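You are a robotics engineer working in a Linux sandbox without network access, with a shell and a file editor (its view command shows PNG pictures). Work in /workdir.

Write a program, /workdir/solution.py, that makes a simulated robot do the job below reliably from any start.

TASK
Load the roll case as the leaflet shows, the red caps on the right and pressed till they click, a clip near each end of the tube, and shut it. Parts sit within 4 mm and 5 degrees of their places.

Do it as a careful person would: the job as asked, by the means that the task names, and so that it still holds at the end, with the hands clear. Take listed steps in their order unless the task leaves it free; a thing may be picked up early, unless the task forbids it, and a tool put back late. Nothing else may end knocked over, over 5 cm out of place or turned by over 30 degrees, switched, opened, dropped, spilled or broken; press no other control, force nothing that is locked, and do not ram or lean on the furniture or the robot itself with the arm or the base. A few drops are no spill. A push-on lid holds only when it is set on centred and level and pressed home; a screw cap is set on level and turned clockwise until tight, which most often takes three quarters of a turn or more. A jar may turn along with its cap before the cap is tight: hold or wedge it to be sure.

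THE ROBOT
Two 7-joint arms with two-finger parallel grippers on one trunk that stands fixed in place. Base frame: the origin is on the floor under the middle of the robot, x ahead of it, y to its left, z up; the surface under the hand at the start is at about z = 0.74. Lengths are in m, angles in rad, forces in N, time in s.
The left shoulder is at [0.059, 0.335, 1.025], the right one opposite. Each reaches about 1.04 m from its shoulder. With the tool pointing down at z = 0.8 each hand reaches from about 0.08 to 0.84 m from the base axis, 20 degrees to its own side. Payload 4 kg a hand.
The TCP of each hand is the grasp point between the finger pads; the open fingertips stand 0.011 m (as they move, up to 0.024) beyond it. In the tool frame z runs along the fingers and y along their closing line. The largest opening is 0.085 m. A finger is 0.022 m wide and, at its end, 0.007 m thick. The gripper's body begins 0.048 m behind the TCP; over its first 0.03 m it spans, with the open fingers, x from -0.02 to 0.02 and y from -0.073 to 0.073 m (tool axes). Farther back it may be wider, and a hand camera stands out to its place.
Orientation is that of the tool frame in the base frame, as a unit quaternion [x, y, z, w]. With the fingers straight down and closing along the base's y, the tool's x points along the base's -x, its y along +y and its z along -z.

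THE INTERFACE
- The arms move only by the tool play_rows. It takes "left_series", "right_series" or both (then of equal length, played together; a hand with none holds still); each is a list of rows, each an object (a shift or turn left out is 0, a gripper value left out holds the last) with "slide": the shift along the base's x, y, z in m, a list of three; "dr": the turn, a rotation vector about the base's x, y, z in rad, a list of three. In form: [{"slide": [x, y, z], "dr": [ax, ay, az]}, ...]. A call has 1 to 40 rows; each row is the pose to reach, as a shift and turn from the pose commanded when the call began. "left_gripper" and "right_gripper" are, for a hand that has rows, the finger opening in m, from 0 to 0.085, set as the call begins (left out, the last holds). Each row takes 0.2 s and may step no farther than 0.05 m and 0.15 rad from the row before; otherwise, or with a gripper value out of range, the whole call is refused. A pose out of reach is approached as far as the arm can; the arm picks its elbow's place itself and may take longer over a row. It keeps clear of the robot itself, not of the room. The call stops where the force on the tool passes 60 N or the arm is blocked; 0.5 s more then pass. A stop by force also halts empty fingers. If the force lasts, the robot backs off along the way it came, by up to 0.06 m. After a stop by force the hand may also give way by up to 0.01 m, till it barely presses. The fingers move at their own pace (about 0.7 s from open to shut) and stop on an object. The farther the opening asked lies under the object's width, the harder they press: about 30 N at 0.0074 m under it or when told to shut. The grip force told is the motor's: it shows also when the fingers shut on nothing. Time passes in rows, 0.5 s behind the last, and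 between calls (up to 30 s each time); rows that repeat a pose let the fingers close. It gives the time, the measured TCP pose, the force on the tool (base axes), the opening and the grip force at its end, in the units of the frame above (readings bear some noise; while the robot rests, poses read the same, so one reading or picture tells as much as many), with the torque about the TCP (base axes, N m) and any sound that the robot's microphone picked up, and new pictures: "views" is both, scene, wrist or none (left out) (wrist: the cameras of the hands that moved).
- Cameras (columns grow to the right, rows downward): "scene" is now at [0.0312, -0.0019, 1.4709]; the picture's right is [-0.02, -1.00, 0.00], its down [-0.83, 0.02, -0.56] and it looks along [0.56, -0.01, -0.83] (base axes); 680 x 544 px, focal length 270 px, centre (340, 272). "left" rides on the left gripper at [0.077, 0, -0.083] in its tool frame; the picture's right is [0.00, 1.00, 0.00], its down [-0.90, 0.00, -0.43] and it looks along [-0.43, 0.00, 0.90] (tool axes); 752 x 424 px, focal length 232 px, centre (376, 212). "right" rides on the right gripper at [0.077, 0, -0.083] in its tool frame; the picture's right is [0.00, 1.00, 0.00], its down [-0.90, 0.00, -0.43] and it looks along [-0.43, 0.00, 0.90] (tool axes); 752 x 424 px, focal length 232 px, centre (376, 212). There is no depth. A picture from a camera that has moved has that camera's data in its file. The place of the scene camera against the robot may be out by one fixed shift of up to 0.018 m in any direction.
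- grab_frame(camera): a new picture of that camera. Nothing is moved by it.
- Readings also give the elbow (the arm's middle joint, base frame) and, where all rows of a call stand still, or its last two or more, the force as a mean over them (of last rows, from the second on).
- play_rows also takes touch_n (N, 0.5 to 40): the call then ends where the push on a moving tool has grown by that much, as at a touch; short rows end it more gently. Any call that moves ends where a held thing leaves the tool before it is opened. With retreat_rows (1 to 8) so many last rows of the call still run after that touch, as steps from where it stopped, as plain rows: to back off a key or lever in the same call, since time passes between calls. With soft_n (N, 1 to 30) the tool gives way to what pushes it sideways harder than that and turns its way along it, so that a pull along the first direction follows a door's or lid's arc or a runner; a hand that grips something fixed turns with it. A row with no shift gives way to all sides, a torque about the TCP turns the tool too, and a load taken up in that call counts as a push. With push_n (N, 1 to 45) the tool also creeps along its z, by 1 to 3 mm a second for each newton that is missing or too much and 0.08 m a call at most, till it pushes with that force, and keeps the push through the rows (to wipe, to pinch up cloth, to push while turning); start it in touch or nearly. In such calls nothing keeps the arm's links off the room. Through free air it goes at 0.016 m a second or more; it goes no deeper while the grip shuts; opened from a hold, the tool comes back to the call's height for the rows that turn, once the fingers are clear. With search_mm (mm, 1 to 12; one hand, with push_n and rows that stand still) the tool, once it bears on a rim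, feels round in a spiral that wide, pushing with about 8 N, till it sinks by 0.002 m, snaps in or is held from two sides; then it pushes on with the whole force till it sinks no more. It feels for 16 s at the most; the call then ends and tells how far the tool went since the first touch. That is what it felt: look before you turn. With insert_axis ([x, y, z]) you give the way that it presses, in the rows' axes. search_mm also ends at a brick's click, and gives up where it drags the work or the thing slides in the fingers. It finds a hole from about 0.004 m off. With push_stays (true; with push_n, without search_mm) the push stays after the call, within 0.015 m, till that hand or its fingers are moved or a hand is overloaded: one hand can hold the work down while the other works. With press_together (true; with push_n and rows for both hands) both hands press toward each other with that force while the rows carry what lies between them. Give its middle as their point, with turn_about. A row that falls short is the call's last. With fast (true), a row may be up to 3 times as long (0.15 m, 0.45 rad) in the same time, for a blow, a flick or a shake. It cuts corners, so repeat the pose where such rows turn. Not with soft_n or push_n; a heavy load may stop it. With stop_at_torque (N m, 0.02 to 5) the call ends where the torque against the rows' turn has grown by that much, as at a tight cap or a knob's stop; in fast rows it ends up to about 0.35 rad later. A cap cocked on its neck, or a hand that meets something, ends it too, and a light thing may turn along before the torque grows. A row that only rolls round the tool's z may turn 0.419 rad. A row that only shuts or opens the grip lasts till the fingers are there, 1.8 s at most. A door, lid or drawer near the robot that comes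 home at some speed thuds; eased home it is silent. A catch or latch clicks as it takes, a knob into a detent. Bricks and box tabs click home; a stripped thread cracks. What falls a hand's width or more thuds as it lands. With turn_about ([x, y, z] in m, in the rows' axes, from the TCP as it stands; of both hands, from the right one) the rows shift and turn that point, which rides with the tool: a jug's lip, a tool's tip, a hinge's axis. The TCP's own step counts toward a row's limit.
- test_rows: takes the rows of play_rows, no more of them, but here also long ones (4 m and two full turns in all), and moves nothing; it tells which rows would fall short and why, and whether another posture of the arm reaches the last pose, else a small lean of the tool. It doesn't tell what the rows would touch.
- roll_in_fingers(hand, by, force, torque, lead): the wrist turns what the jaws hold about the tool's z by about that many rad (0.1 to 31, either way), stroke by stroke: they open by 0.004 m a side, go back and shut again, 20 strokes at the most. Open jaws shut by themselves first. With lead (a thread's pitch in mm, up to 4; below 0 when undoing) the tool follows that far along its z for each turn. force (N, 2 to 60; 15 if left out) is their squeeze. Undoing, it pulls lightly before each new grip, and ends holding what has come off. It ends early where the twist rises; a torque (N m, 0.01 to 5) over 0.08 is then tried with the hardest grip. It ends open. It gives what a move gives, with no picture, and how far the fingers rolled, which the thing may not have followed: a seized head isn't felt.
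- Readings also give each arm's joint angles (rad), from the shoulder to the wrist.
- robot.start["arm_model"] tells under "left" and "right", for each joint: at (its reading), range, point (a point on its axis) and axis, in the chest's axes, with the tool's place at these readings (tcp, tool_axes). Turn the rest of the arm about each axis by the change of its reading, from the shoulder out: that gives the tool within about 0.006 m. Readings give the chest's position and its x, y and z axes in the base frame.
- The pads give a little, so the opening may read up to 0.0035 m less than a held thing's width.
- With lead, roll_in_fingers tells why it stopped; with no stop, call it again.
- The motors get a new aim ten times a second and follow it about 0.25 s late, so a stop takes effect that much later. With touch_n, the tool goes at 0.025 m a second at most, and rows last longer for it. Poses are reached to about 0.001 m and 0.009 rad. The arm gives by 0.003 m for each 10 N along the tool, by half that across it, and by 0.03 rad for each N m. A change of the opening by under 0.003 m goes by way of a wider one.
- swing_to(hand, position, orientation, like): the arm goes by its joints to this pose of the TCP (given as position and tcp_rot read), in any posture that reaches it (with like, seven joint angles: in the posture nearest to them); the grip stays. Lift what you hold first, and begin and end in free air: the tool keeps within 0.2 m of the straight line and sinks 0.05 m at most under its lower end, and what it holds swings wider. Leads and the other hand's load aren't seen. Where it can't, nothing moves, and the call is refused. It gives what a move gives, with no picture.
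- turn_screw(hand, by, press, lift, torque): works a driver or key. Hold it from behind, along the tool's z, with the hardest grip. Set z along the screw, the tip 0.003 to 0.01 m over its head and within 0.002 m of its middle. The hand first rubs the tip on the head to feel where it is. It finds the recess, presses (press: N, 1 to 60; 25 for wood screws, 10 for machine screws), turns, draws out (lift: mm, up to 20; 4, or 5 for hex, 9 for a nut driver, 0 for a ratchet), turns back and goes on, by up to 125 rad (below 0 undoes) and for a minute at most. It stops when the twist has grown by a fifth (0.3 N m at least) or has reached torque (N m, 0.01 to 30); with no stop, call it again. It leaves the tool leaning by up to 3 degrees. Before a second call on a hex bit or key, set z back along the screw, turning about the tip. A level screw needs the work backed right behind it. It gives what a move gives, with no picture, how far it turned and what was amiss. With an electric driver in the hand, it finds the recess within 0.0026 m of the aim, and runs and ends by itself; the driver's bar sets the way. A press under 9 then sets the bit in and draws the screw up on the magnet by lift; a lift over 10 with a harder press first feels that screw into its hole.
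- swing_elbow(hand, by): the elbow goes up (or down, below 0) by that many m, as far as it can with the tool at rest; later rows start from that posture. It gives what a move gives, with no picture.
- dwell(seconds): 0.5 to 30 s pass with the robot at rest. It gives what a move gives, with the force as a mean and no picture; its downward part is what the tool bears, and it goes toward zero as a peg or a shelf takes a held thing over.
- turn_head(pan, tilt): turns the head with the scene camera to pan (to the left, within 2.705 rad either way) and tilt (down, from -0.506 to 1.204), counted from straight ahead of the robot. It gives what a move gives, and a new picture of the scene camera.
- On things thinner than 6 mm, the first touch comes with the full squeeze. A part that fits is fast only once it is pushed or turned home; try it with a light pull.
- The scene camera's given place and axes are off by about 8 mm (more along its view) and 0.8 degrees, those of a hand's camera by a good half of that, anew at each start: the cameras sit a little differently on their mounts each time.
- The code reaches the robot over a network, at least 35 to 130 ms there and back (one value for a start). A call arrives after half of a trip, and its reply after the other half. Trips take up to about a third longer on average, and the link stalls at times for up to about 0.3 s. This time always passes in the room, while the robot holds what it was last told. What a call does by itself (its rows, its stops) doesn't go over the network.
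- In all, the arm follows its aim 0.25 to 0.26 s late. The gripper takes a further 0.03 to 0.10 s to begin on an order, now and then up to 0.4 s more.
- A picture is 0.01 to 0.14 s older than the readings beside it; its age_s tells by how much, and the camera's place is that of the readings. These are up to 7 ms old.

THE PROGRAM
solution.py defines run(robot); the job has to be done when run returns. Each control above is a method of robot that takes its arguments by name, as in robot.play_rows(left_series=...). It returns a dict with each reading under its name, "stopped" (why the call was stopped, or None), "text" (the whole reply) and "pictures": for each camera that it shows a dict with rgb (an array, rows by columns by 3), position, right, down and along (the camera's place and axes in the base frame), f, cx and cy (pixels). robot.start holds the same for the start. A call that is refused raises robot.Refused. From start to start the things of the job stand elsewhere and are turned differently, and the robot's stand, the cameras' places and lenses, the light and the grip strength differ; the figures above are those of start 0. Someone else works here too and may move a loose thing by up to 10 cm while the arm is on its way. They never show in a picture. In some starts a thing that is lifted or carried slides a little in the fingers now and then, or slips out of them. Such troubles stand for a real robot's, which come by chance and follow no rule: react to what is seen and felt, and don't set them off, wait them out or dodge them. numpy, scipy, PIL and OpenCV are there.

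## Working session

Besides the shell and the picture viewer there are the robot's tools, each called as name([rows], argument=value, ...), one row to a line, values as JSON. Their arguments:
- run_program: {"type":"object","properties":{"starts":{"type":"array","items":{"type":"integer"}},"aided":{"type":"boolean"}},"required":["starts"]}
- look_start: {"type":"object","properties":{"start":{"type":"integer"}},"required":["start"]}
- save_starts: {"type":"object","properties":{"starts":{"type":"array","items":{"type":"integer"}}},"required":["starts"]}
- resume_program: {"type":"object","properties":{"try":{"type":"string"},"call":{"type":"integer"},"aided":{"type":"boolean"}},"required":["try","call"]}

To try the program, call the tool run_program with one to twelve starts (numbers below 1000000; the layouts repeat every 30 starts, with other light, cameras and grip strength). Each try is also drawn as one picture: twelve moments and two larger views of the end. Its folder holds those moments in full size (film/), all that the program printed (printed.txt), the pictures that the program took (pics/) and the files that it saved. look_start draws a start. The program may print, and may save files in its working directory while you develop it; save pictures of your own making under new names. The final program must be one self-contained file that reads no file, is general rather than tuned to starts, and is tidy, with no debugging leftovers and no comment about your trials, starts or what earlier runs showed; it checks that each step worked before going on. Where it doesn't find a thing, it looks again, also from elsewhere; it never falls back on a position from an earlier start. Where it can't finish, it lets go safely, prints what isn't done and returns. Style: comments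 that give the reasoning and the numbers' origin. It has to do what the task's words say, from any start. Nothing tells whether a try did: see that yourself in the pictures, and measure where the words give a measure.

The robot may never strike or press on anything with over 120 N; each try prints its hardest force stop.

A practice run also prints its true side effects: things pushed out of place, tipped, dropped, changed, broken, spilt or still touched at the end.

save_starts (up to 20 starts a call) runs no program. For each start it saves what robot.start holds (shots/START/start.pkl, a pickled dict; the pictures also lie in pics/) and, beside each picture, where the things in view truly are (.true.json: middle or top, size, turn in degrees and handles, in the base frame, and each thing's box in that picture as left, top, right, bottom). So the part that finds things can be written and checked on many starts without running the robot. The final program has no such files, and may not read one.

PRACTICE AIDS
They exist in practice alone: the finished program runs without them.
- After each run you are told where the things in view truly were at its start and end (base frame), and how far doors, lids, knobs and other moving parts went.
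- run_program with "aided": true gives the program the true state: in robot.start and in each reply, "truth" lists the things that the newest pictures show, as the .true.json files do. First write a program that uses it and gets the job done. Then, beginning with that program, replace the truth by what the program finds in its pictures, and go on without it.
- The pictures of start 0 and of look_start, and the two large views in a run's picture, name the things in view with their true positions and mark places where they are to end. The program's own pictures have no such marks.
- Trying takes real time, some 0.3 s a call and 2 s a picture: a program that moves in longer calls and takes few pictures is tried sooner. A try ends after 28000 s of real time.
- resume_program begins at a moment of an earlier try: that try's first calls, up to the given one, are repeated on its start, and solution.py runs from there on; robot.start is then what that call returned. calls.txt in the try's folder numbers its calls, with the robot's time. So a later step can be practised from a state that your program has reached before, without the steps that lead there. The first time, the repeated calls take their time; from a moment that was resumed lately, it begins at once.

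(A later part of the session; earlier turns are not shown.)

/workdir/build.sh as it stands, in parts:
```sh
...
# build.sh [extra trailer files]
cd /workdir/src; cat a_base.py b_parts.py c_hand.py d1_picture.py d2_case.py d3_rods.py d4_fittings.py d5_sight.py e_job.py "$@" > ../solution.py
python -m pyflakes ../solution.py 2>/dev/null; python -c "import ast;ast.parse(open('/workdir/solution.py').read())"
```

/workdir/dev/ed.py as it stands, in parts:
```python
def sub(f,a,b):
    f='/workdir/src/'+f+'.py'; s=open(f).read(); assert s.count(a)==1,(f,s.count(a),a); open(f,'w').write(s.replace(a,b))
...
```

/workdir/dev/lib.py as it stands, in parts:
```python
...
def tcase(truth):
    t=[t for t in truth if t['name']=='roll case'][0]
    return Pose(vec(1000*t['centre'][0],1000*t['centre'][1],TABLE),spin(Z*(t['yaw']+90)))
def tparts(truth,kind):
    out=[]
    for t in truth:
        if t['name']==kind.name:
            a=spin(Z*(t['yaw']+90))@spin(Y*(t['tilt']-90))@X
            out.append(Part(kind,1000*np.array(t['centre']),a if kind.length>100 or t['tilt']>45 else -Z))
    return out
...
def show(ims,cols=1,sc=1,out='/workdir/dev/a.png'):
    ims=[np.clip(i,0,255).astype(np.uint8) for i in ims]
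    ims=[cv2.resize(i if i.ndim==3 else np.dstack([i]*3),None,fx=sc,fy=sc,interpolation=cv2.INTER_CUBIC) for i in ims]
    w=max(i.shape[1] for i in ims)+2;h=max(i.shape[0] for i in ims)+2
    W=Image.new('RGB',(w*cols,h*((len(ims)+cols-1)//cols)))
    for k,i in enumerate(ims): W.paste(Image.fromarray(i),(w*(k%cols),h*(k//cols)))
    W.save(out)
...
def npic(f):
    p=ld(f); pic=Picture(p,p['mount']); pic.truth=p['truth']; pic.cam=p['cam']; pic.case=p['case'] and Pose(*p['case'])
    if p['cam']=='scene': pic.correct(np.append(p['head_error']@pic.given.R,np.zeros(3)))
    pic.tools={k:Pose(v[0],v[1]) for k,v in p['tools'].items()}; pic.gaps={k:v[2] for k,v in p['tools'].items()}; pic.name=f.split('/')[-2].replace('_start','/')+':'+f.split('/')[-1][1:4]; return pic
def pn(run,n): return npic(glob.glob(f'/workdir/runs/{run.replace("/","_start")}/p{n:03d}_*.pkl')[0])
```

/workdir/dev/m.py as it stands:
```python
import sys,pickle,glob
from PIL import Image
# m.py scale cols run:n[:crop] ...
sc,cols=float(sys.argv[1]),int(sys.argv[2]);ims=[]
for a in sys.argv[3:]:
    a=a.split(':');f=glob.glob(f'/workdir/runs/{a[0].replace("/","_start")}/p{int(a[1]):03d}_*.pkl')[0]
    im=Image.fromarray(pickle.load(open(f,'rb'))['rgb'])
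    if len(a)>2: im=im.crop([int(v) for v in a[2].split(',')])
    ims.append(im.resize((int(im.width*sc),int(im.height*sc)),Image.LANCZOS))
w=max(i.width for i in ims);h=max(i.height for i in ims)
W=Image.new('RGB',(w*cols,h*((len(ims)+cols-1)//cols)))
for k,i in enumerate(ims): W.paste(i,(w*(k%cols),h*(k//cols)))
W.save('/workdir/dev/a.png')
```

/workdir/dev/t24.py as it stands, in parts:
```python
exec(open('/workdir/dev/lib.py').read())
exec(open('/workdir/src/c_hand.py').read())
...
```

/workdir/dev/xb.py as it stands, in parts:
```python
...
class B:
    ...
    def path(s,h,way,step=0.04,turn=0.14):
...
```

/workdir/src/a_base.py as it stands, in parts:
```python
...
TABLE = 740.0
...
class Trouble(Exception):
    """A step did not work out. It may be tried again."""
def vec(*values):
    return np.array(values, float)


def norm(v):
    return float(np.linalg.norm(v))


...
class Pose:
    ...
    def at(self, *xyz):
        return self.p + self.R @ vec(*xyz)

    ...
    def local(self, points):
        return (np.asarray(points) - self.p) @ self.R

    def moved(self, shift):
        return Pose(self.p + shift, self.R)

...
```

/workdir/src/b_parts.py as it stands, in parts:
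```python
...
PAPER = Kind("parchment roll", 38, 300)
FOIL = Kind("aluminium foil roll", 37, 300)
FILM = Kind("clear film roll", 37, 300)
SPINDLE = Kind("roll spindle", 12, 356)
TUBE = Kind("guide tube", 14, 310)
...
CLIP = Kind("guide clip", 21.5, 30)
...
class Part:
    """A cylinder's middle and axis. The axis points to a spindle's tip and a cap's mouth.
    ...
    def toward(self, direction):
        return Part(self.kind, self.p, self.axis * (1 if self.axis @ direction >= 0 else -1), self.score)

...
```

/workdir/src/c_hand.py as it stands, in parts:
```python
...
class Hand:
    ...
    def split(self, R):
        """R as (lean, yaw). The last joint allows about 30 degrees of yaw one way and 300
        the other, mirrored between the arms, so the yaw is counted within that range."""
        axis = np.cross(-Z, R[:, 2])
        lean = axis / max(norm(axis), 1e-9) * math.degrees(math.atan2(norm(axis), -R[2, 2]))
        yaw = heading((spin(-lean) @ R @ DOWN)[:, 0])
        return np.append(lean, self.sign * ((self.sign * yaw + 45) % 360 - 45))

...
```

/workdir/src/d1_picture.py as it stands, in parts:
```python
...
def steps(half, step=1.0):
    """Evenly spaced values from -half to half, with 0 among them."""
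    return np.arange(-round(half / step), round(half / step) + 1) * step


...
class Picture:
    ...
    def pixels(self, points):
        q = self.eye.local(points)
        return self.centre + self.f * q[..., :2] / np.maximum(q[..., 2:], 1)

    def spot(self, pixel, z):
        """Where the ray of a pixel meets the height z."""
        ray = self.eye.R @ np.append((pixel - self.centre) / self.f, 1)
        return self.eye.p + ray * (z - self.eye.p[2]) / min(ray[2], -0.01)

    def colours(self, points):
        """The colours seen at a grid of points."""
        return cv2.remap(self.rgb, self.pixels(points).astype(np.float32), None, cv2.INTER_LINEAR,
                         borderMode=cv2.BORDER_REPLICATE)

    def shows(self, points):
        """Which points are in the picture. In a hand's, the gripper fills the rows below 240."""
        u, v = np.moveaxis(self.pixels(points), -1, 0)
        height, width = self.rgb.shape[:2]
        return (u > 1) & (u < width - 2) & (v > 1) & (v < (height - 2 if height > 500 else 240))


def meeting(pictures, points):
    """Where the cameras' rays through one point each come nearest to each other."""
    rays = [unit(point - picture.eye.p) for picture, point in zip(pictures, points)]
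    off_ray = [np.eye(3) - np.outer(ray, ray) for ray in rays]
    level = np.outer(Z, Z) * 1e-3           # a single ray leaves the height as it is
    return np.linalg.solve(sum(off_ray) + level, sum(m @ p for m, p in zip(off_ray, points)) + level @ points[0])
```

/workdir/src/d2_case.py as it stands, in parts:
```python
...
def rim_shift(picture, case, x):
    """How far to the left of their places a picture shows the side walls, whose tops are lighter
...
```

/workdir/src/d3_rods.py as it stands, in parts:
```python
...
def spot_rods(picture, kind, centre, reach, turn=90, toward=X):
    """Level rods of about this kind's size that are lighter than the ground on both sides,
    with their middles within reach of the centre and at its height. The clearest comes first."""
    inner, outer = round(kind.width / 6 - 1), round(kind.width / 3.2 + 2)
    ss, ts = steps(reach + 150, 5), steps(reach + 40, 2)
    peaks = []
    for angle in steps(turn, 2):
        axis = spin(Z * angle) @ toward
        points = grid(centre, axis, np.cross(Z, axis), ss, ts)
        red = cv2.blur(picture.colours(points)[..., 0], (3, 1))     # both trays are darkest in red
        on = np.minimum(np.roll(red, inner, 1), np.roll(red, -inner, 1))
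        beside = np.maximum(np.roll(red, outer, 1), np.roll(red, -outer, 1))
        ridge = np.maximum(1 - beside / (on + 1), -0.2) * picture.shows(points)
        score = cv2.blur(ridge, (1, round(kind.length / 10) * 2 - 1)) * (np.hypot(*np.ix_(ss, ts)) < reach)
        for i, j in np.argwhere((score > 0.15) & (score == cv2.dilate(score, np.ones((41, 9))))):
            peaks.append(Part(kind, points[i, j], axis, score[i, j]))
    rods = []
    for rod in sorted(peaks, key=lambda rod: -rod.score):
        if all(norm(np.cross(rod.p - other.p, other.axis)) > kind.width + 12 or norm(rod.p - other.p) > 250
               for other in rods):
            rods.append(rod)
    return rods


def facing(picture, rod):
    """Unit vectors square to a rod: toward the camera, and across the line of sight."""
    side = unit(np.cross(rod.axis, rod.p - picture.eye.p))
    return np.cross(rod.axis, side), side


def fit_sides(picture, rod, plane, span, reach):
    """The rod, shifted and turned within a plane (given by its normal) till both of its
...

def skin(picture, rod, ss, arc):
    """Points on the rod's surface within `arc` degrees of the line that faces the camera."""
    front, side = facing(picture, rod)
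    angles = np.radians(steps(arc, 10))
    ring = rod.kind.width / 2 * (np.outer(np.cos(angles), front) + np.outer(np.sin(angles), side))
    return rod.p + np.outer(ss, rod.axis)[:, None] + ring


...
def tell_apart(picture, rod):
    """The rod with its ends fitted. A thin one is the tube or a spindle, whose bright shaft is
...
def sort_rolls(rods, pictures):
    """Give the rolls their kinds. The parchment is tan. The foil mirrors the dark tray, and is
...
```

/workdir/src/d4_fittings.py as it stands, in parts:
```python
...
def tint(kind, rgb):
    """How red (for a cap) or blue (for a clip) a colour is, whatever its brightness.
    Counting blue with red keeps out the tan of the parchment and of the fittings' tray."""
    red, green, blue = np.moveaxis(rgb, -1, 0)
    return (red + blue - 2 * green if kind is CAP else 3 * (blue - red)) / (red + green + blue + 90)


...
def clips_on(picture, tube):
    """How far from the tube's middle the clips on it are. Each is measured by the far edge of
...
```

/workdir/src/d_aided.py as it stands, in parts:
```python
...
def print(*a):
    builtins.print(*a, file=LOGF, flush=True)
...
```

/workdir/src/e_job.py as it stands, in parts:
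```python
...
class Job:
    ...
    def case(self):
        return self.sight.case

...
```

View /workdir/dev/a.png

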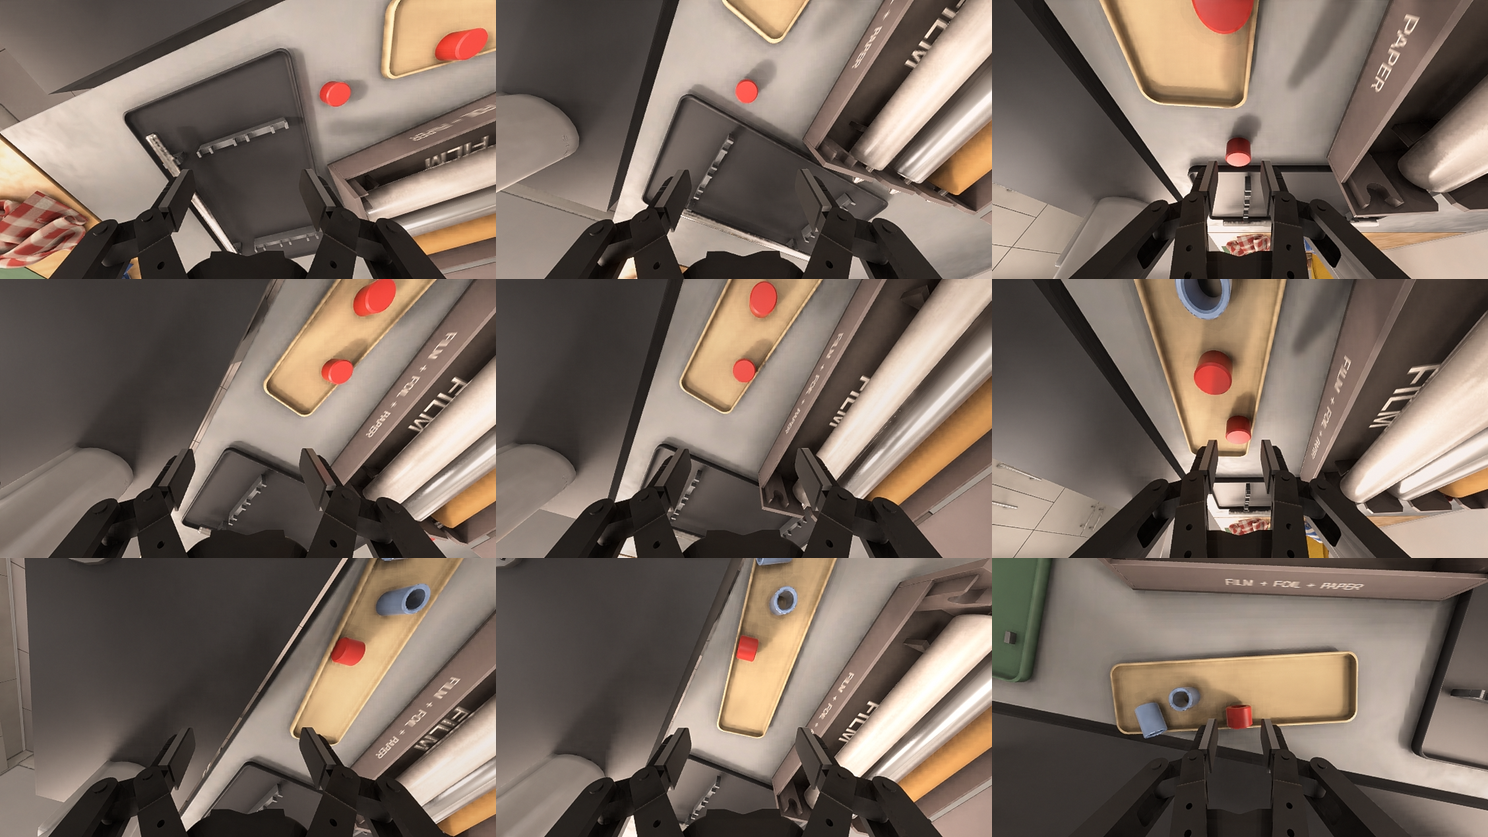

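```bash
cd /workdir; cat > dev/t25.py <<'E'
exec(open('/workdir/dev/lib.py').read())
ims=[]
for d in sorted(glob.glob('/workdir/runs/03[45]_start*'))[::-1]:
    for f in sorted(glob.glob(f'{d}/p*_laid.pkl')):
        p=npic(f); T=tparts(p.truth,TUBE)
        if not T or abs(p.case.local(T[0].p)[0]+90)>5 : continue
        tube=Part(TUBE,p.case.at(-90,0,51.5),p.case.R[:,1])
        ss=steps(170,0.5); pts=skin(p,Part(CLIP,tube.p,tube.axis),ss,30); c=p.colours(pts).mean(1)
        b=tint(CLIP,c); b-=np.median(b)
        im=np.full((200,470,3),255,np.uint8); im[:100]=p.rgb[95:195,140:610]
        cv2.polylines(im,[np.column_stack([235+ss*1.2,180-b*150]).astype(np.int32)],False,(0,0,0))
        cv2.line(im,(0,162),(470,162),(255,0,0)); cv2.putText(im,f'{p.name} {b.max():.2f}',(150,120),0,0.5,(0,0,0))
        ims.append(im); break
show(ims[:12],3,1)
E
python dev/t25.py
```

```text
(no output)
```

View /workdir/dev/a.png

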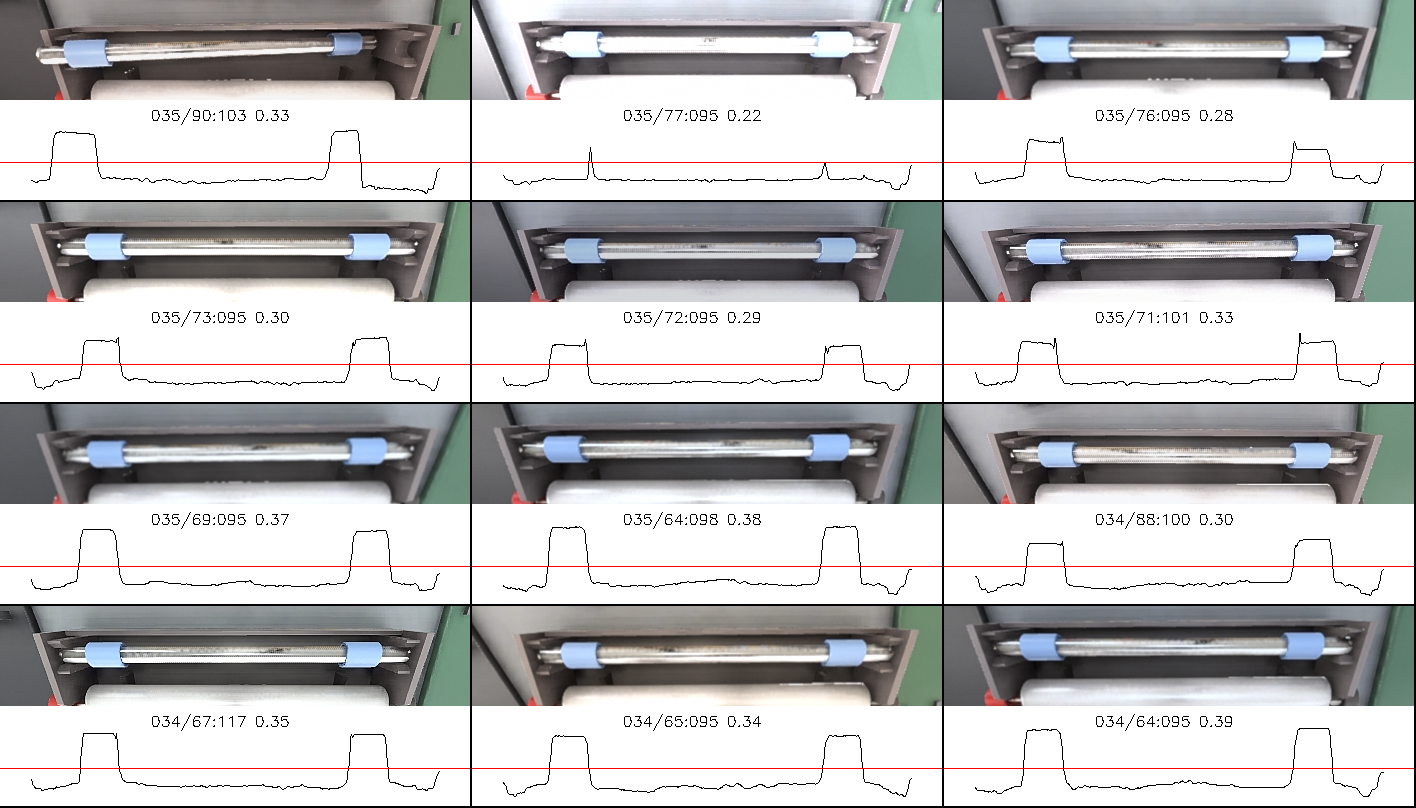

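```bash
cd /workdir; cat > dev/t26.py <<'E'
exec(open('/workdir/dev/lib.py').read())
def clips2(picture, tube, arc=70, k=4, thr=0.12):
    ss, eye = steps(170, 0.5), (picture.eye.p - tube.p) @ tube.axis
    points = skin(picture, Part(CLIP, tube.p, tube.axis), ss, arc)
    blue = np.sort(tint(CLIP, picture.colours(points)), axis=1)[:, -k:].mean(1)
    blue = (blue - np.median(blue)) * picture.shows(points).all(1)
    labels, count = ndimage.label(blue > thr)
    stretches = [ss[labels == k + 1] - eye for k in range(count)]
    edges = [max(stretch, key=abs) for stretch in stretches if np.ptp(stretch) > CLIP.length * 0.6]
    return [eye + edge - math.copysign(CLIP.length / 2 - 0.7, edge) for edge in edges], blue.max()
for d in sorted(glob.glob('/workdir/runs/03[345]_start*'))[::-1]:
    seen=0
    for f in sorted(glob.glob(f'{d}/p*_laid.pkl')+glob.glob(f'{d}/p*left_heldrod.pkl')):
        p=npic(f); T=tparts(p.truth,TUBE)
        if not T or p.cam=='right' and (abs(p.case.local(T[0].p)[0]+90)>5 or seen): continue
        seen|=p.cam=='right'
        tube=T[0].toward(Y)
        true=sorted(round(float((c.p-tube.p)@tube.axis),1) for c in tparts(p.truth,CLIP) if norm(np.cross(c.p-tube.p,tube.axis))<8)
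        def e(r): return [round(float(min((x-t for t in true),key=abs,default=999)),1) for x in r]
        a=clips_on(p,tube); b,m=clips2(p,tube)
        if true or a or b: print(p.name,p.cam[0],true,e(a),e(b),round(m,2))
E
python dev/t26.py | cut -c1-100 | pr -2 -t -w 170
```

```text
035/90:087 l [114.0] [-0.7] [-1.2] 0.32						     035/64:091 l [] [] [999.0] 0.33
035/90:088 l [-114.1] [-0.6] [-2.1] 0.31					     035/64:096 l [-115.2, 114.1] [1.0, -0.3] [-0.5, -0.8] 0.37
035/90:093 l [-114.0, 114.0] [6.3, -0.2] [-4.7, -0.7] 0.3			     035/64:098 r [-115.1, 114.1] [-1.1, -0.9] [-3.6, 1.6] 0.38
035/90:100 l [-118.1, 118.1] [0.4, -0.3] [-0.1, -0.3] 0.3			     034/88:087 l [] [] [999.0] 0.39
035/90:101 l [-119.1, 118.1] [0.9, -0.3] [0.4, -0.3] 0.3			     034/88:092 l [111.8] [0.0] [-212.0, -0.5] 0.37
035/90:103 r [] [999.0, 999.0] [999.0, 999.0] 0.33				     034/88:093 l [-112.8] [1.1] [-7.9] 0.38
035/77:087 l [113.9] [-0.6] [-2.1] 0.35						     034/88:098 l [-113.0, 113.0] [0.8, -0.2] [-2.2, -0.7] 0.36
035/77:088 l [-114.0] [1.3] [0.3] 0.45						     034/88:100 r [-112.8, 113.0] [0.6, 0.2] [-1.9, 1.7] 0.34
035/77:093 l [-114.0, 113.1] [1.8, -0.3] [0.8, -0.8] 0.42			     034/67:109 l [112.0] [0.3] [-0.2] 0.35
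035/77:095 r [-114.1, 113.0] [] [] 0.37						     034/67:110 l [-114.0] [1.8] [-2.2] 0.35
035/76:087 l [111.0] [-0.2] [-0.7] 0.37						     034/67:115 l [-113.9, 112.0] [2.7, -0.7] [-2.3, -1.2] 0.37
035/76:088 l [-111.0] [-3.2] [-4.2] 0.4						     034/67:117 r [-114.0, 112.0] [0.3, -0.3] [-1.7, 2.2] 0.47
035/76:093 l [-112.0, 113.0] [-3.2, -0.7] [-4.7, -1.2] 0.4			     034/65:082 l [] [] [999.0] 0.46
035/76:095 r [-112.0, 113.0] [-0.2, -1.3] [-2.7, 0.7] 0.37			     034/65:087 l [115.2] [0.6] [-229.4, 0.1] 0.41
035/75:121 l [114.8] [1.0] [0.0] 0.36						     034/65:088 l [-116.2] [6.0] [2.5] 0.35
035/75:122 l [-115.7] [6.0] [2.0] 0.3						     034/65:093 l [-115.2, 114.9] [7.5, -0.6] [0.0, -1.6] 0.38
035/75:127 l [-115.7, 113.8] [6.0, 0.5] [4.0, 0.0] 0.35				     034/65:095 r [-115.9, 114.0] [0.7, 0.7] [-1.3, 2.2] 0.35
035/73:087 l [113.0] [-0.7] [-1.7] 0.35						     034/64:087 l [113.1] [0.2] [-0.8] 0.36
035/73:088 l [-113.0] [0.3] [-0.7] 0.36						     034/64:088 l [-114.1] [-0.6] [-2.1] 0.35
035/73:093 l [-112.9, 114.0] [5.2, -0.7] [0.7, -1.7] 0.35			     034/64:093 l [-114.1, 113.1] [-0.6, 0.2] [-1.1, -0.8] 0.37
035/73:095 r [-113.0, 113.0] [0.3, 0.7] [-1.7, 1.7] 0.4				     034/64:095 r [-114.1, 113.2] [-0.1, -0.5] [-2.1, 2.0] 0.38
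035/72:087 l [113.0] [0.3] [-0.7] 0.38						     034/63:107 l [114.1] [-0.8] [-1.8] 0.36
035/72:088 l [-115.0] [4.3] [2.3] 0.36						     034/63:108 l [-114.9] [2.2] [-1.8] 0.34
035/72:093 l [-115.0, 115.0] [3.3, 0.8] [1.3, 0.3] 0.36				     034/63:113 l [-113.9, 114.1] [2.7, 0.7] [-0.8, -0.8] 0.34
035/72:095 r [-115.0, 115.0] [-0.2, 0.7] [-2.7, 2.2] 0.35			     034/63:115 r [-113.9, 114.1] [0.7, 0.1] [-2.3, 1.6] 0.38
035/71:093 l [117.3] [1.0] [0.5] 0.39						     034/61:082 l [] [] [999.0] 0.49
035/71:094 l [-119.3] [2.1] [-4.9] 0.41						     034/61:087 l [114.5] [0.3] [-227.7, -0.2] 0.4
035/71:099 l [-119.2, 116.3] [6.0, 0.5] [0.5, 0.0] 0.38				     034/61:088 l [-114.8] [1.6] [0.6] 0.46
035/71:101 r [-119.3, 116.2] [0.6, 0.5] [-1.9, 3.5] 0.43			     034/61:093 l [-114.8, 112.8] [2.6, -0.5] [1.1, -1.0] 0.42
035/70:094 l [111.2] [0.1] [-0.9] 0.3						     034/61:095 r [-114.8, 112.8] [0.1, 0.9] [-1.9, 2.9] 0.38
035/70:095 l [-112.1] [-1.1] [-7.1] 0.32					     034/6:095 l [113.3] [-1.0] [-2.0] 0.36
035/70:099 l [-112.2] [2.0] [-7.0] 0.29						     034/6:096 l [-113.3] [-2.4] [-5.4] 0.37
035/70:103 l [-112.2] [3.0] [-6.5] 0.29						     034/6:101 l [-118.3, 131.3] [-6.4, 0.0] [-11.4, -1.5] 0.37
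035/70:107 l [-112.3] [-0.4] [-5.4] 0.31					     034/6:103 r [-119.3, 129.3] [-0.4, -0.1] [-2.4, 1.4] 0.37
035/69:087 l [114.4] [-0.6] [-1.6] 0.37						     033/87:012 l [113.4] [0.4] [-0.6] 0.37
035/69:088 l [-115.2] [8.0] [-2.5] 0.37						     033/87:013 l [-114.4] [6.2] [-2.8] 0.34
035/69:093 l [-115.3, 113.3] [2.6, 0.0] [1.6, -1.0] 0.41			     033/87:018 l [-114.4, 115.4] [1.7, -0.6] [-2.3, -1.6] 0.36
035/69:095 r [-114.4, 114.4] [-0.8, -0.7] [-3.3, 2.3] 0.36			     033/87:020 r [-115.6, 114.6] [0.9, -0.9] [-1.1, 1.1] 0.37
035/64:090 l [114.1] [-0.8] [-1.3] 0.37
```

```bash
cd /workdir; python - <<'E'
exec(open('/workdir/dev/lib.py').read())
p=pn('035/77',95); tube=tparts(p.truth,TUBE)[0].toward(Y)
pts=skin(p,Part(CLIP,tube.p,tube.axis),vec(-113,0,113),80)
print(p.colours(pts).round().astype(int)[:,::2].tolist()); print(p.shows(pts).all(1))
pts=skin(p,Part(CLIP,tube.p,tube.axis),steps(170,10),30); print(p.shows(pts).all(1).astype(int))
show([p.rgb[100:180,180:300],p.rgb[100:180,450:570]],2,5)
E
cat src/d1_picture.py
```

```text
[[[231, 250, 255], [231, 254, 255], [239, 255, 255], [254, 255, 255], [254, 254, 254], [255, 255, 255], [253, 255, 255], [249, 255, 255], [214, 218, 223]], [[89, 85, 88], [84, 80, 83], [230, 222, 225], [255, 255, 255], [255, 255, 255], [217, 210, 208], [132, 127, 129], [106, 104, 108], [100, 98, 102]], [[230, 255, 255], [225, 253, 254], [244, 255, 255], [254, 254, 254], [255, 255, 255], [254, 254, 254], [246, 255, 255], [246, 255, 255], [101, 112, 129]]]
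[ True  True  True]
[1 1 1 1 1 1 1 1 1 1 1 1 1 1 1 1 1 1 1 1 1 1 1 1 1 1 1 1 1 1 1 1 1 1 1]


# ---------------------------------------------------------------- pictures

def grid(origin, down, right, rows, columns):
    """Points origin + r * down + c * right for all given r and c."""
    return origin + np.asarray(rows)[:, None, None] * down + np.asarray(columns)[None, :, None] * right


def steps(half, step=1.0):
    """Evenly spaced values from -half to half, with 0 among them."""
    return np.arange(-round(half / step), round(half / step) + 1) * step


def peak(values, places):
    """The place of the greatest value, between the samples if need be."""
    k = int(np.argmax(values))
    if 0 < k < len(values) - 1:
        a, b, c = values[k - 1:k + 2]
        return places[k] + (places[1] - places[0]) * (a - c) / min(2 * (a - 2 * b + c), -1e-9)
    return places[k]


class Picture:
    """A pinhole camera's picture. `mount` corrects the camera's given place (3 shifts, 3 turns)."""

    def __init__(self, shot, mount):
        self.rgb = np.asarray(shot["rgb"], np.float32)
        self.given = Pose(1000 * np.array(shot["position"]),
                          np.column_stack([shot["right"], shot["down"], shot["along"]]))
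        self.f, self.centre = shot["f"], vec(shot["cx"], shot["cy"]) - 0.5
        self.correct(mount)

    def correct(self, mount):
        self.eye = Pose(self.given.world(mount[:3]), self.given.R @ spin(mount[3:]))

    def pixels(self, points):
        q = self.eye.local(points)
        return self.centre + self.f * q[..., :2] / np.maximum(q[..., 2:], 1)

    def spot(self, pixel, z):
        """Where the ray of a pixel meets the height z."""
        ray = self.eye.R @ np.append((pixel - self.centre) / self.f, 1)
        return self.eye.p + ray * (z - self.eye.p[2]) / min(ray[2], -0.01)

    def colours(self, points):
        """The colours seen at a grid of points."""
        return cv2.remap(self.rgb, self.pixels(points).astype(np.float32), None, cv2.INTER_LINEAR,
                         borderMode=cv2.BORDER_REPLICATE)

    def shows(self, points):
        """Which points are in the picture. In a hand's, the gripper fills the rows below 240."""
        u, v = np.moveaxis(self.pixels(points), -1, 0)
        height, width = self.rgb.shape[:2]
        return (u > 1) & (u < width - 2) & (v > 1) & (v < (height - 2 if height > 500 else 240))


def meeting(pictures, points):
    """Where the cameras' rays through one point each come nearest to each other."""
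    rays = [unit(point - picture.eye.p) for picture, point in zip(pictures, points)]
    off_ray = [np.eye(3) - np.outer(ray, ray) for ray in rays]
    level = np.outer(Z, Z) * 1e-3           # a single ray leaves the height as it is
    return np.linalg.solve(sum(off_ray) + level, sum(m @ p for m, p in zip(off_ray, points)) + level @ points[0])
```

View /workdir/dev/a.png

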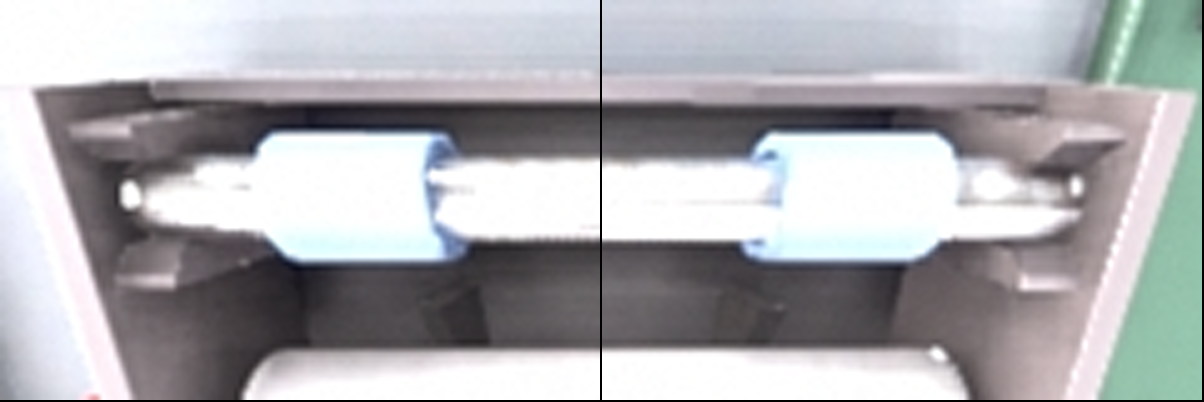

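```bash
cd /workdir; cat > dev/t26.py <<'E'
exec(open('/workdir/dev/lib.py').read())
def clips2(picture, tube, arc):
    ss, eye = steps(150, 0.5), (picture.eye.p - tube.p) @ tube.axis
    points = skin(picture, Part(CLIP, tube.p, tube.axis), ss, arc)[:, [0, -1]]
    blue = picture.colours(points)[..., 2].mean(1)
    lo,hi=np.median(blue),np.percentile(blue,90)
    labels, count = ndimage.label(blue > (lo+hi)/2)
    stretches = [ss[labels == k + 1] - eye for k in range(count)]
    edges = [max(stretch, key=abs) for stretch in stretches if np.ptp(stretch) > CLIP.length * 0.6]
    return [eye + edge - math.copysign(CLIP.length / 2 - 0.7, edge) for edge in edges], (round(lo),round(hi))
for d in sorted(glob.glob('/workdir/runs/03[2345]_start*'))[::-1]:
    seen=0
    for f in sorted(glob.glob(f'{d}/p*_laid.pkl')):
        p=npic(f); T=tparts(p.truth,TUBE)
        if not T or (abs(p.case.local(T[0].p)[0]+90)>5 or seen): continue
        seen=1
        t=T[0].toward(Y)
        part=Part(TUBE,p.case.at(-90,0,51.5),p.case.R[:,1])
        p.eye = p.eye.moved(-part.axis * rim_shift(p, p.case, -70))
        tube = fit_sides(p, part, Z, (-135, 135), 10)
        tc=tcase(p.truth)
        true=sorted(round(float(tc.local(c.p)[1]),1) for c in tparts(p.truth,CLIP))
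        def e(r): return [round(float(min((x-t for t in true),key=abs,default=999)),1) for x in r]
        a=clips_on(p,tube); b,m=clips2(p,tube,60);c,m2=clips2(p,tube,50)
        print(p.name,true,e(a),e(b),m,e(c),m2, round(tube.score,1))
E
python dev/t26.py
```

```text
035/90:103 [-127.0, 105.2] [-10.7, -15.0] [-8.7] (63, 225) [-8.7] (63, 229) 3.9
035/77:095 [-111.9, 115.2] [] [-1.8, 1.5] (97, 255) [-1.8, 1.0] (100, 254) 4.6
035/76:095 [-112.6, 112.5] [0.4, -0.8] [0.4, 0.7] (88, 223) [0.9, 0.2] (90, 251) 4.2
035/73:095 [-112.6, 113.5] [-0.1, 0.2] [-0.6, 1.2] (73, 225) [-0.6, 0.7] (72, 249) 4.4
035/72:095 [-114.6, 115.5] [-1.1, 0.2] [-1.6, 0.7] (67, 213) [-1.6, 0.7] (65, 213) 4.7
035/71:101 [-119.5, 116.0] [0.8, 1.2] [0.8, 1.7] (75, 237) [0.8, 1.7] (73, 239) 4.5
035/69:095 [-115.1, 113.6] [0.4, 1.1] [-0.1, 1.6] (65, 221) [-0.1, 1.6] (71, 238) 4.3
035/64:098 [-116.8, 112.4] [0.1, 0.8] [0.1, 1.3] (60, 214) [0.1, 1.3] (60, 221) 4.5
034/88:100 [-113.1, 112.7] [0.4, 0.5] [0.4, 0.5] (73, 229) [0.4, 0.5] (70, 233) 4.6
034/67:117 [-113.6, 112.4] [0.4, 0.8] [0.4, 0.8] (79, 235) [0.4, 0.8] (75, 237) 4.7
034/65:095 [-115.3, 114.7] [-0.9, 0.0] [-0.9, 0.5] (64, 211) [-0.9, 0.5] (65, 223) 4.3
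034/64:095 [-114.8, 112.5] [1.1, 1.2] [0.6, 1.2] (57, 206) [1.1, 1.2] (57, 208) 4.5
034/63:115 [-114.0, 114.1] [0.8, 0.1] [-0.2, 0.6] (64, 230) [-0.2, 0.6] (61, 231) 4.6
034/61:095 [-113.9, 113.7] [-0.8, 1.0] [-0.8, 1.0] (64, 222) [-0.8, 1.0] (63, 227) 4.3
034/6:103 [-119.5, 129.1] [0.3, 1.6] [0.3, 1.1] (66, 221) [0.3, 1.1] (65, 228) 4.8
033/87:020 [-116.6, 113.5] [1.4, 0.7] [1.4, 0.7] (50, 180) [1.4, 0.7] (52, 188) 4.3
```

```bash
cd /workdir; ls runs/035_start90/p09[5-9]* runs/035_start75/p1[3]* runs/035_start70/p11* | sed 's|runs/035_start||' | tr '\n' ' '; python dev/m.py 1 2 035/90:97 035/90:98 035/75:131 035/75:132
```

```text
70/p113_right_rodamong.pkl 70/p114_right_rodamong.pkl 70/p116_right_rodamong.pkl 70/p117_right_rodamong.pkl 70/p118_left_rodamong.pkl 70/p119_left_rodamong.pkl 75/p131_right_rodamong.pkl 75/p132_right_rodamong.pkl 75/p134_right_rodamong.pkl 75/p135_right_rodamong.pkl 75/p137_right_rodamong.pkl 75/p138_right_rodamong.pkl 90/p097_right_rodamong.pkl 90/p098_right_rodamong.pkl 90/p099_right_confirm.pkl 
```

View /workdir/dev/a.png

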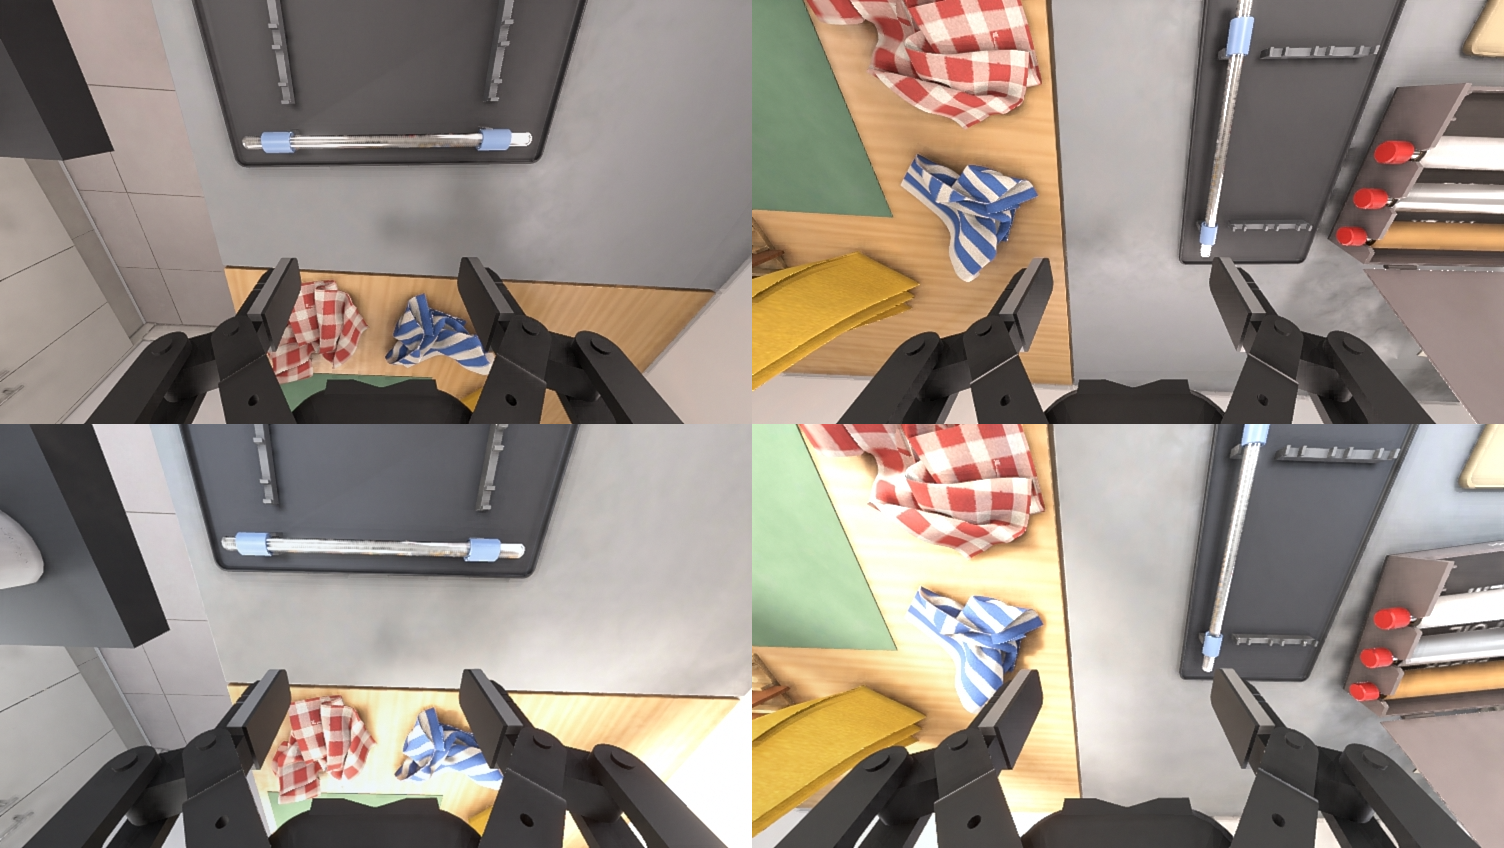

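```bash
cd /workdir; cat > dev/t27.py <<'E'
exec(open('/workdir/dev/lib.py').read())
import collections
def levelled(top, slanted, rod):
    rod = fit_sides(top, rod, Z, (-135, 135), 6)
    p = meeting((top, slanted), (rod.p, fit_sides(slanted, rod, Z, (-90, 90), 12).p))
    dz=p[2]-rod.p[2]
    if abs(dz) > 5:
        rod = Part(rod.kind, top.spot(top.pixels(rod.p), max(p[2], TABLE + rod.kind.width / 2)), rod.axis)
    return tell_apart(top, rod),dz
D=collections.defaultdict(list)
for d in sorted(glob.glob('/workdir/runs/03[45]_start*'))[::-1]:
    fs=sorted(glob.glob(f'{d}/p*_rodamong.pkl'))
    for a,b in zip(fs,fs[1:]):
        if int(a.split('/')[-1][1:4])+1!=int(b.split('/')[-1][1:4]): continue
        top,sl=npic(a),npic(b)
        if top.cam!=sl.cam: continue
        T=[t for k in (PAPER,FOIL,FILM,SPINDLE,TUBE) for t in tparts(top.truth,k) if abs(top.case.local(t.p)[1])>190 and norm(t.p[:2]-top.eye.p[:2])<190]
        if not T or abs(T[0].axis@top.eye.R[:,0])<0.9: continue
        thick=T[0].kind.width>20; like,level=(FOIL,22) if thick else (SPINDLE,24)
        mid=np.mean([t.p for t in T],0); mid[2]=TABLE+level
        for rod in spot_rods(top,like,mid,130,6,T[0].toward(X).axis)[:len(T)]:
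            if rod.score<0.3: continue
            r,dz=levelled(top,sl,rod); t=min(T,key=lambda t:norm(t.p-r.p))
            D[t.kind.name].append(dz-(t.p[2]-mid[2]))
            if abs(dz)>4 or norm(t.p-r.p)>3.5 or (not thick and r.kind is not t.kind): print(top.name,t.kind.name,r.kind.name,round(dz,1),r.p-t.p,round(r.score,1))
for k,v in D.items(): print(k,len(v),np.mean(v).round(1),np.std(v).round(1),np.min(v).round(1),np.max(v).round(1))
E
python dev/t27.py
```

```text
035/90:097 guide tube guide tube 8.9 [ 0.64 -0.86  0.91] 5.1
035/77:023 roll spindle roll spindle 1.7 [-3.54  1.25  0.  ] 3.8
035/77:053 roll spindle roll spindle 1.6 [-3.96  0.12  0.  ] 3.2
035/76:023 roll spindle roll spindle 0.1 [-4.22 -0.63  0.  ] 3.3
035/76:023 roll spindle roll spindle 0.5 [-4.48 -0.74  0.  ] 3.2
035/76:023 roll spindle guide tube 24.7 [ 2.76 -4.8  24.73] 4.0
035/76:038 roll spindle roll spindle -0.1 [-4.27 -0.47  0.  ] 3.6
035/76:038 roll spindle roll spindle -0.2 [-4.19 -0.56  0.  ] 3.5
035/76:053 roll spindle roll spindle 0.3 [-3.84 -0.79  0.  ] 3.8
035/75:023 roll spindle guide tube 24.8 [ 2.23 -4.06 24.75] 4.2
035/75:131 guide tube guide tube 7.7 [-1.44 -1.08 -0.31] 5.7
035/75:134 guide tube guide tube 8.8 [-1.25 -1.2   0.84] 5.5
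035/75:137 guide tube guide tube 8.4 [-1.38 -1.13  0.37] 5.3
035/75:141 guide tube guide tube 8.6 [-1.05 -1.24  0.59] 5.7
035/75:144 guide tube guide tube 8.1 [-1.43 -1.07  0.06] 5.4
035/75:147 guide tube guide tube 8.4 [-1.39 -1.19  0.42] 5.4
035/75:151 guide tube guide tube 8.6 [-1.19 -1.07  0.56] 5.7
035/75:154 guide tube guide tube 8.7 [-1.25 -1.14  0.7 ] 5.5
035/75:157 guide tube guide tube 7.9 [-1.34 -1.1  -0.07] 5.3
035/71:023 roll spindle roll spindle 0.5 [-4.77 -0.29  0.  ] 4.1
035/71:023 roll spindle roll spindle 1.2 [-5.34 -0.69  0.  ] 4.2
035/71:023 roll spindle roll spindle 1.6 [-5.04 -0.15  0.  ] 4.0
035/71:038 roll spindle roll spindle 0.5 [-4.42 -0.57  0.  ] 3.9
035/71:038 roll spindle roll spindle 0.9 [-5.45 -0.1   0.  ] 3.9
035/71:053 roll spindle roll spindle 0.6 [-5.53 -0.61  0.  ] 4.0
035/70:113 guide tube roll spindle 4.0 [-15.98  -1.15  -3.  ] 6.3
035/70:116 guide tube roll spindle 4.1 [-16.17  -1.28  -3.  ] 5.9
035/70:121 guide tube roll spindle 4.6 [-15.87  -1.35  -2.65] 6.2
035/70:125 guide tube roll spindle 4.3 [-15.97  -1.18  -3.  ] 6.2
035/70:128 guide tube roll spindle 4.5 [-16.37  -1.18  -3.  ] 6.1
035/70:133 guide tube roll spindle 3.7 [-15.75  -1.07  -2.65] 6.0
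035/70:137 guide tube roll spindle 4.4 [-15.97  -1.1   -3.  ] 6.3
035/70:140 guide tube roll spindle 4.3 [-16.13  -1.32  -3.  ] 6.1
035/70:145 guide tube roll spindle 3.7 [-15.85  -1.03  -2.65] 6.3
034/88:016 parchment roll aluminium foil roll 4.5 [-0.65  2.04 -1.  ] 3.0
034/88:024 roll spindle roll spindle 1.5 [-3.88  0.46  0.  ] 4.2
034/88:039 roll spindle roll spindle 0.6 [-3.6   0.19  0.  ] 4.4
034/88:054 roll spindle roll spindle 0.5 [-3.55  0.08  0.  ] 4.4
034/67:024 roll spindle guide tube 24.6 [ 3.28 -3.49 24.61] 4.4
034/67:039 roll spindle roll spindle 1.0 [-3.9  -0.19  0.  ] 4.5
034/67:039 roll spindle roll spindle 1.3 [-3.54 -0.36  0.  ] 4.4
034/67:047 roll spindle roll spindle 1.0 [-3.88  0.07  0.  ] 4.1
034/65:024 roll spindle roll spindle 2.0 [-3.87  0.14  0.  ] 3.9
034/64:024 roll spindle roll spindle 0.3 [-5.12 -1.03  0.  ] 3.4
034/64:039 roll spindle roll spindle -0.7 [-4.88 -0.32  0.  ] 4.0
034/63:024 roll spindle roll spindle -0.5 [-4.86  0.97  0.  ] 4.3
034/63:024 roll spindle roll spindle -0.5 [-4.57  0.11  0.  ] 4.4
034/63:032 roll spindle roll spindle -0.4 [-3.89  0.14  0.  ] 4.5
034/63:032 roll spindle roll spindle 0.3 [-4.6   0.65  0.  ] 4.5
034/63:047 roll spindle roll spindle 0.4 [-4.42  0.56  0.  ] 4.5
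034/63:053 roll spindle roll spindle 0.5 [-4.39  0.87 -0.17] 4.2
034/63:068 roll spindle roll spindle 0.5 [-4.91  0.89  0.  ] 4.3
034/6:024 roll spindle guide tube 25.8 [ 1.51 -5.29 25.81] 4.0
034/6:032 roll spindle guide tube 25.8 [ 2.68 -5.13 25.76] 4.1
parchment roll 18 1.0 1.1 -2.0 3.5
clear film roll 54 0.4 0.6 -0.8 1.5
aluminium foil roll 36 0.7 1.1 -2.1 2.7
roll spindle 122 1.6 4.9 -1.8 25.8
guide tube 97 1.6 0.9 -0.4 3.7
```

```bash
cd /workdir; cat dev/ed.py; python - <<'E'
import sys; sys.path.insert(0,'/workdir/dev')
from ed import *
sub('d5_sight','''        rods = []
        for rod in spot_rods(top, like, middle, 130, 6, axis)[:len(group) + 1]:
            if rod.score > 0.3:
                rod = fit_sides(top, rod, Z, (-135, 135), 6)
                rods.append(tell_apart(top, rod))
        rods = [rod for rod in sort_rolls(rods, (top, slanted)) if rod.kind is kind and rod.score > 1.5]
        if not rods:
            raise Trouble(f"none of these is the {kind.name}")
        rod = max(rods, key=lambda rod: rod.p[1])
        p = meeting((top, slanted), (rod.p, fit_sides(slanted, rod, Z, (-100, 100), 10).p))
        if p[2] < rod.p[2] - 8:             # it is not in its tray's rests
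            rod.p = vec(p[0], p[1], max(p[2], TABLE + kind.width / 2))
        return rod
''','''        rods = [tell_apart(top, fit_level(top, slanted, rod))
                for rod in spot_rods(top, like, middle, 130, 6, axis)[:len(group) + 1] if rod.score > 0.3]
        rods = [rod for rod in sort_rolls(rods, (top, slanted)) if rod.kind is kind and rod.score > 1.5]
        if not rods:
            raise Trouble(f"none of these is the {kind.name}")
        return max(rods, key=lambda rod: rod.p[1])
''')
sub('d3_rods','''def skin(picture''','''def fit_level(top, slanted, rod):
    """A loose rod's line. The height of its tray's rests is more exact than two views give it,
    unless it lies beside them, or is the tube and rides up to 8 mm higher on its clips."""
    rod = fit_sides(top, rod, Z, (-135, 135), 6)
    rise = meeting((top, slanted), (rod.p, fit_sides(slanted, rod, Z, (-90, 90), 10).p))[2] - rod.p[2]
    if rise < -8 or 3 < rise < 12 and rod.kind.width < 20:
        rod.p = top.spot(top.pixels(rod.p), max(rod.p[2] + rise - 1, TABLE + rod.kind.width / 2))
    return rod


def skin(picture''')
E
sed -i 's/r,dz=levelled(top,sl,rod);/r=tell_apart(top,fit_level(top,sl,rod)); dz=r.p[2]-mid[2];/; s/if abs(dz)>4 or norm(t.p-r.p)>3.5 or/if abs(dz)>0.1 or norm(t.p-r.p)>6 or/' dev/t27.py; python dev/t27.py
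```

```text
def sub(f,a,b):
    f='/workdir/src/'+f+'.py'; s=open(f).read(); assert s.count(a)==1,(f,s.count(a),a); open(f,'w').write(s.replace(a,b))
def between(f,a,b,new):
    f='/workdir/src/'+f+'.py'; s=open(f).read(); assert s.count(a)==1,(f,s.count(a),a); i=s.index(a); j=s.index(b,i+1) if b else len(s); open(f,'w').write(s[:i]+new+s[j:])
035/90:097 guide tube guide tube 7.9 [ 0.71 -1.   -0.09] 5.1
035/77:038 guide tube guide tube 2.3 [0.02 0.08 2.29] 5.6
035/75:131 guide tube guide tube 6.7 [-1.44 -1.16 -1.31] 5.7
035/75:134 guide tube guide tube 7.8 [-1.27 -1.27 -0.16] 5.5
035/75:137 guide tube guide tube 7.4 [-1.38 -1.2  -0.63] 5.3
035/75:141 guide tube guide tube 7.6 [-1.06 -1.32 -0.41] 5.7
035/75:144 guide tube guide tube 7.1 [-1.45 -1.14 -0.94] 5.4
035/75:147 guide tube guide tube 7.4 [-1.41 -1.27 -0.58] 5.4
035/75:151 guide tube guide tube 7.6 [-1.2  -1.14 -0.44] 5.7
035/75:154 guide tube guide tube 7.7 [-1.28 -1.21 -0.3 ] 5.5
035/75:157 guide tube guide tube 6.9 [-1.37 -1.19 -1.07] 5.3
035/70:113 guide tube roll spindle 3.0 [-16.1   -0.8   -0.04] 6.3
035/70:116 guide tube roll spindle 3.1 [-16.26  -0.94   0.05] 5.8
035/70:121 guide tube roll spindle 4.0 [-22.14  -0.68   0.97] 3.8
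035/70:125 guide tube roll spindle 3.3 [-16.15  -0.78   0.26] 6.2
035/70:128 guide tube roll spindle 3.5 [-16.45  -0.76   0.46] 6.0
035/70:133 guide tube roll spindle 3.0 [-16.2   -0.76   0.02] 5.9
035/70:137 guide tube roll spindle 3.4 [-16.13  -0.71   0.43] 6.2
035/70:140 guide tube roll spindle 3.3 [-16.26  -0.97   0.31] 6.1
035/70:145 guide tube roll spindle 3.0 [-16.2   -0.74   0.05] 6.3
034/88:084 guide tube guide tube 2.2 [ 0.77 -0.27  2.17] 5.2
034/65:024 guide tube guide tube 2.4 [0.64 0.28 2.43] 5.2
034/65:039 guide tube guide tube 2.1 [-0.08  0.18  2.12] 5.2
034/65:054 guide tube guide tube 2.0 [ 0.01 -0.1   2.03] 5.0
034/65:079 guide tube guide tube 2.1 [-0.12 -0.13  2.06] 5.0
034/63:053 roll spindle roll spindle -0.2 [-4.39  0.87 -0.17] 4.2
034/63:053 roll spindle roll spindle 2.8 [ 1.89 -0.25 -0.24] 3.8
034/63:053 guide tube guide tube -0.2 [-0.2  -1.17 -0.17] 5.3
034/61:039 guide tube guide tube 2.1 [ 1.13 -0.12  2.13] 5.7
034/61:054 guide tube guide tube 2.7 [1.25 0.61 2.75] 5.8
034/6:087 guide tube guide tube 2.2 [-1.35 -1.53  2.24] 5.2
parchment roll 18 -1.0 0.0 -1.0 -1.0
clear film roll 54 -0.0 0.1 -1.0 0.0
aluminium foil roll 36 0.0 0.0 0.0 0.0
roll spindle 122 -0.0 0.0 -0.2 0.0
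guide tube 97 0.2 0.7 -1.3 2.7
```

```bash
cd /workdir; python dev/m.py 1.5 1 035/70:113:150,0,650,230
```

```text
(no output)
```

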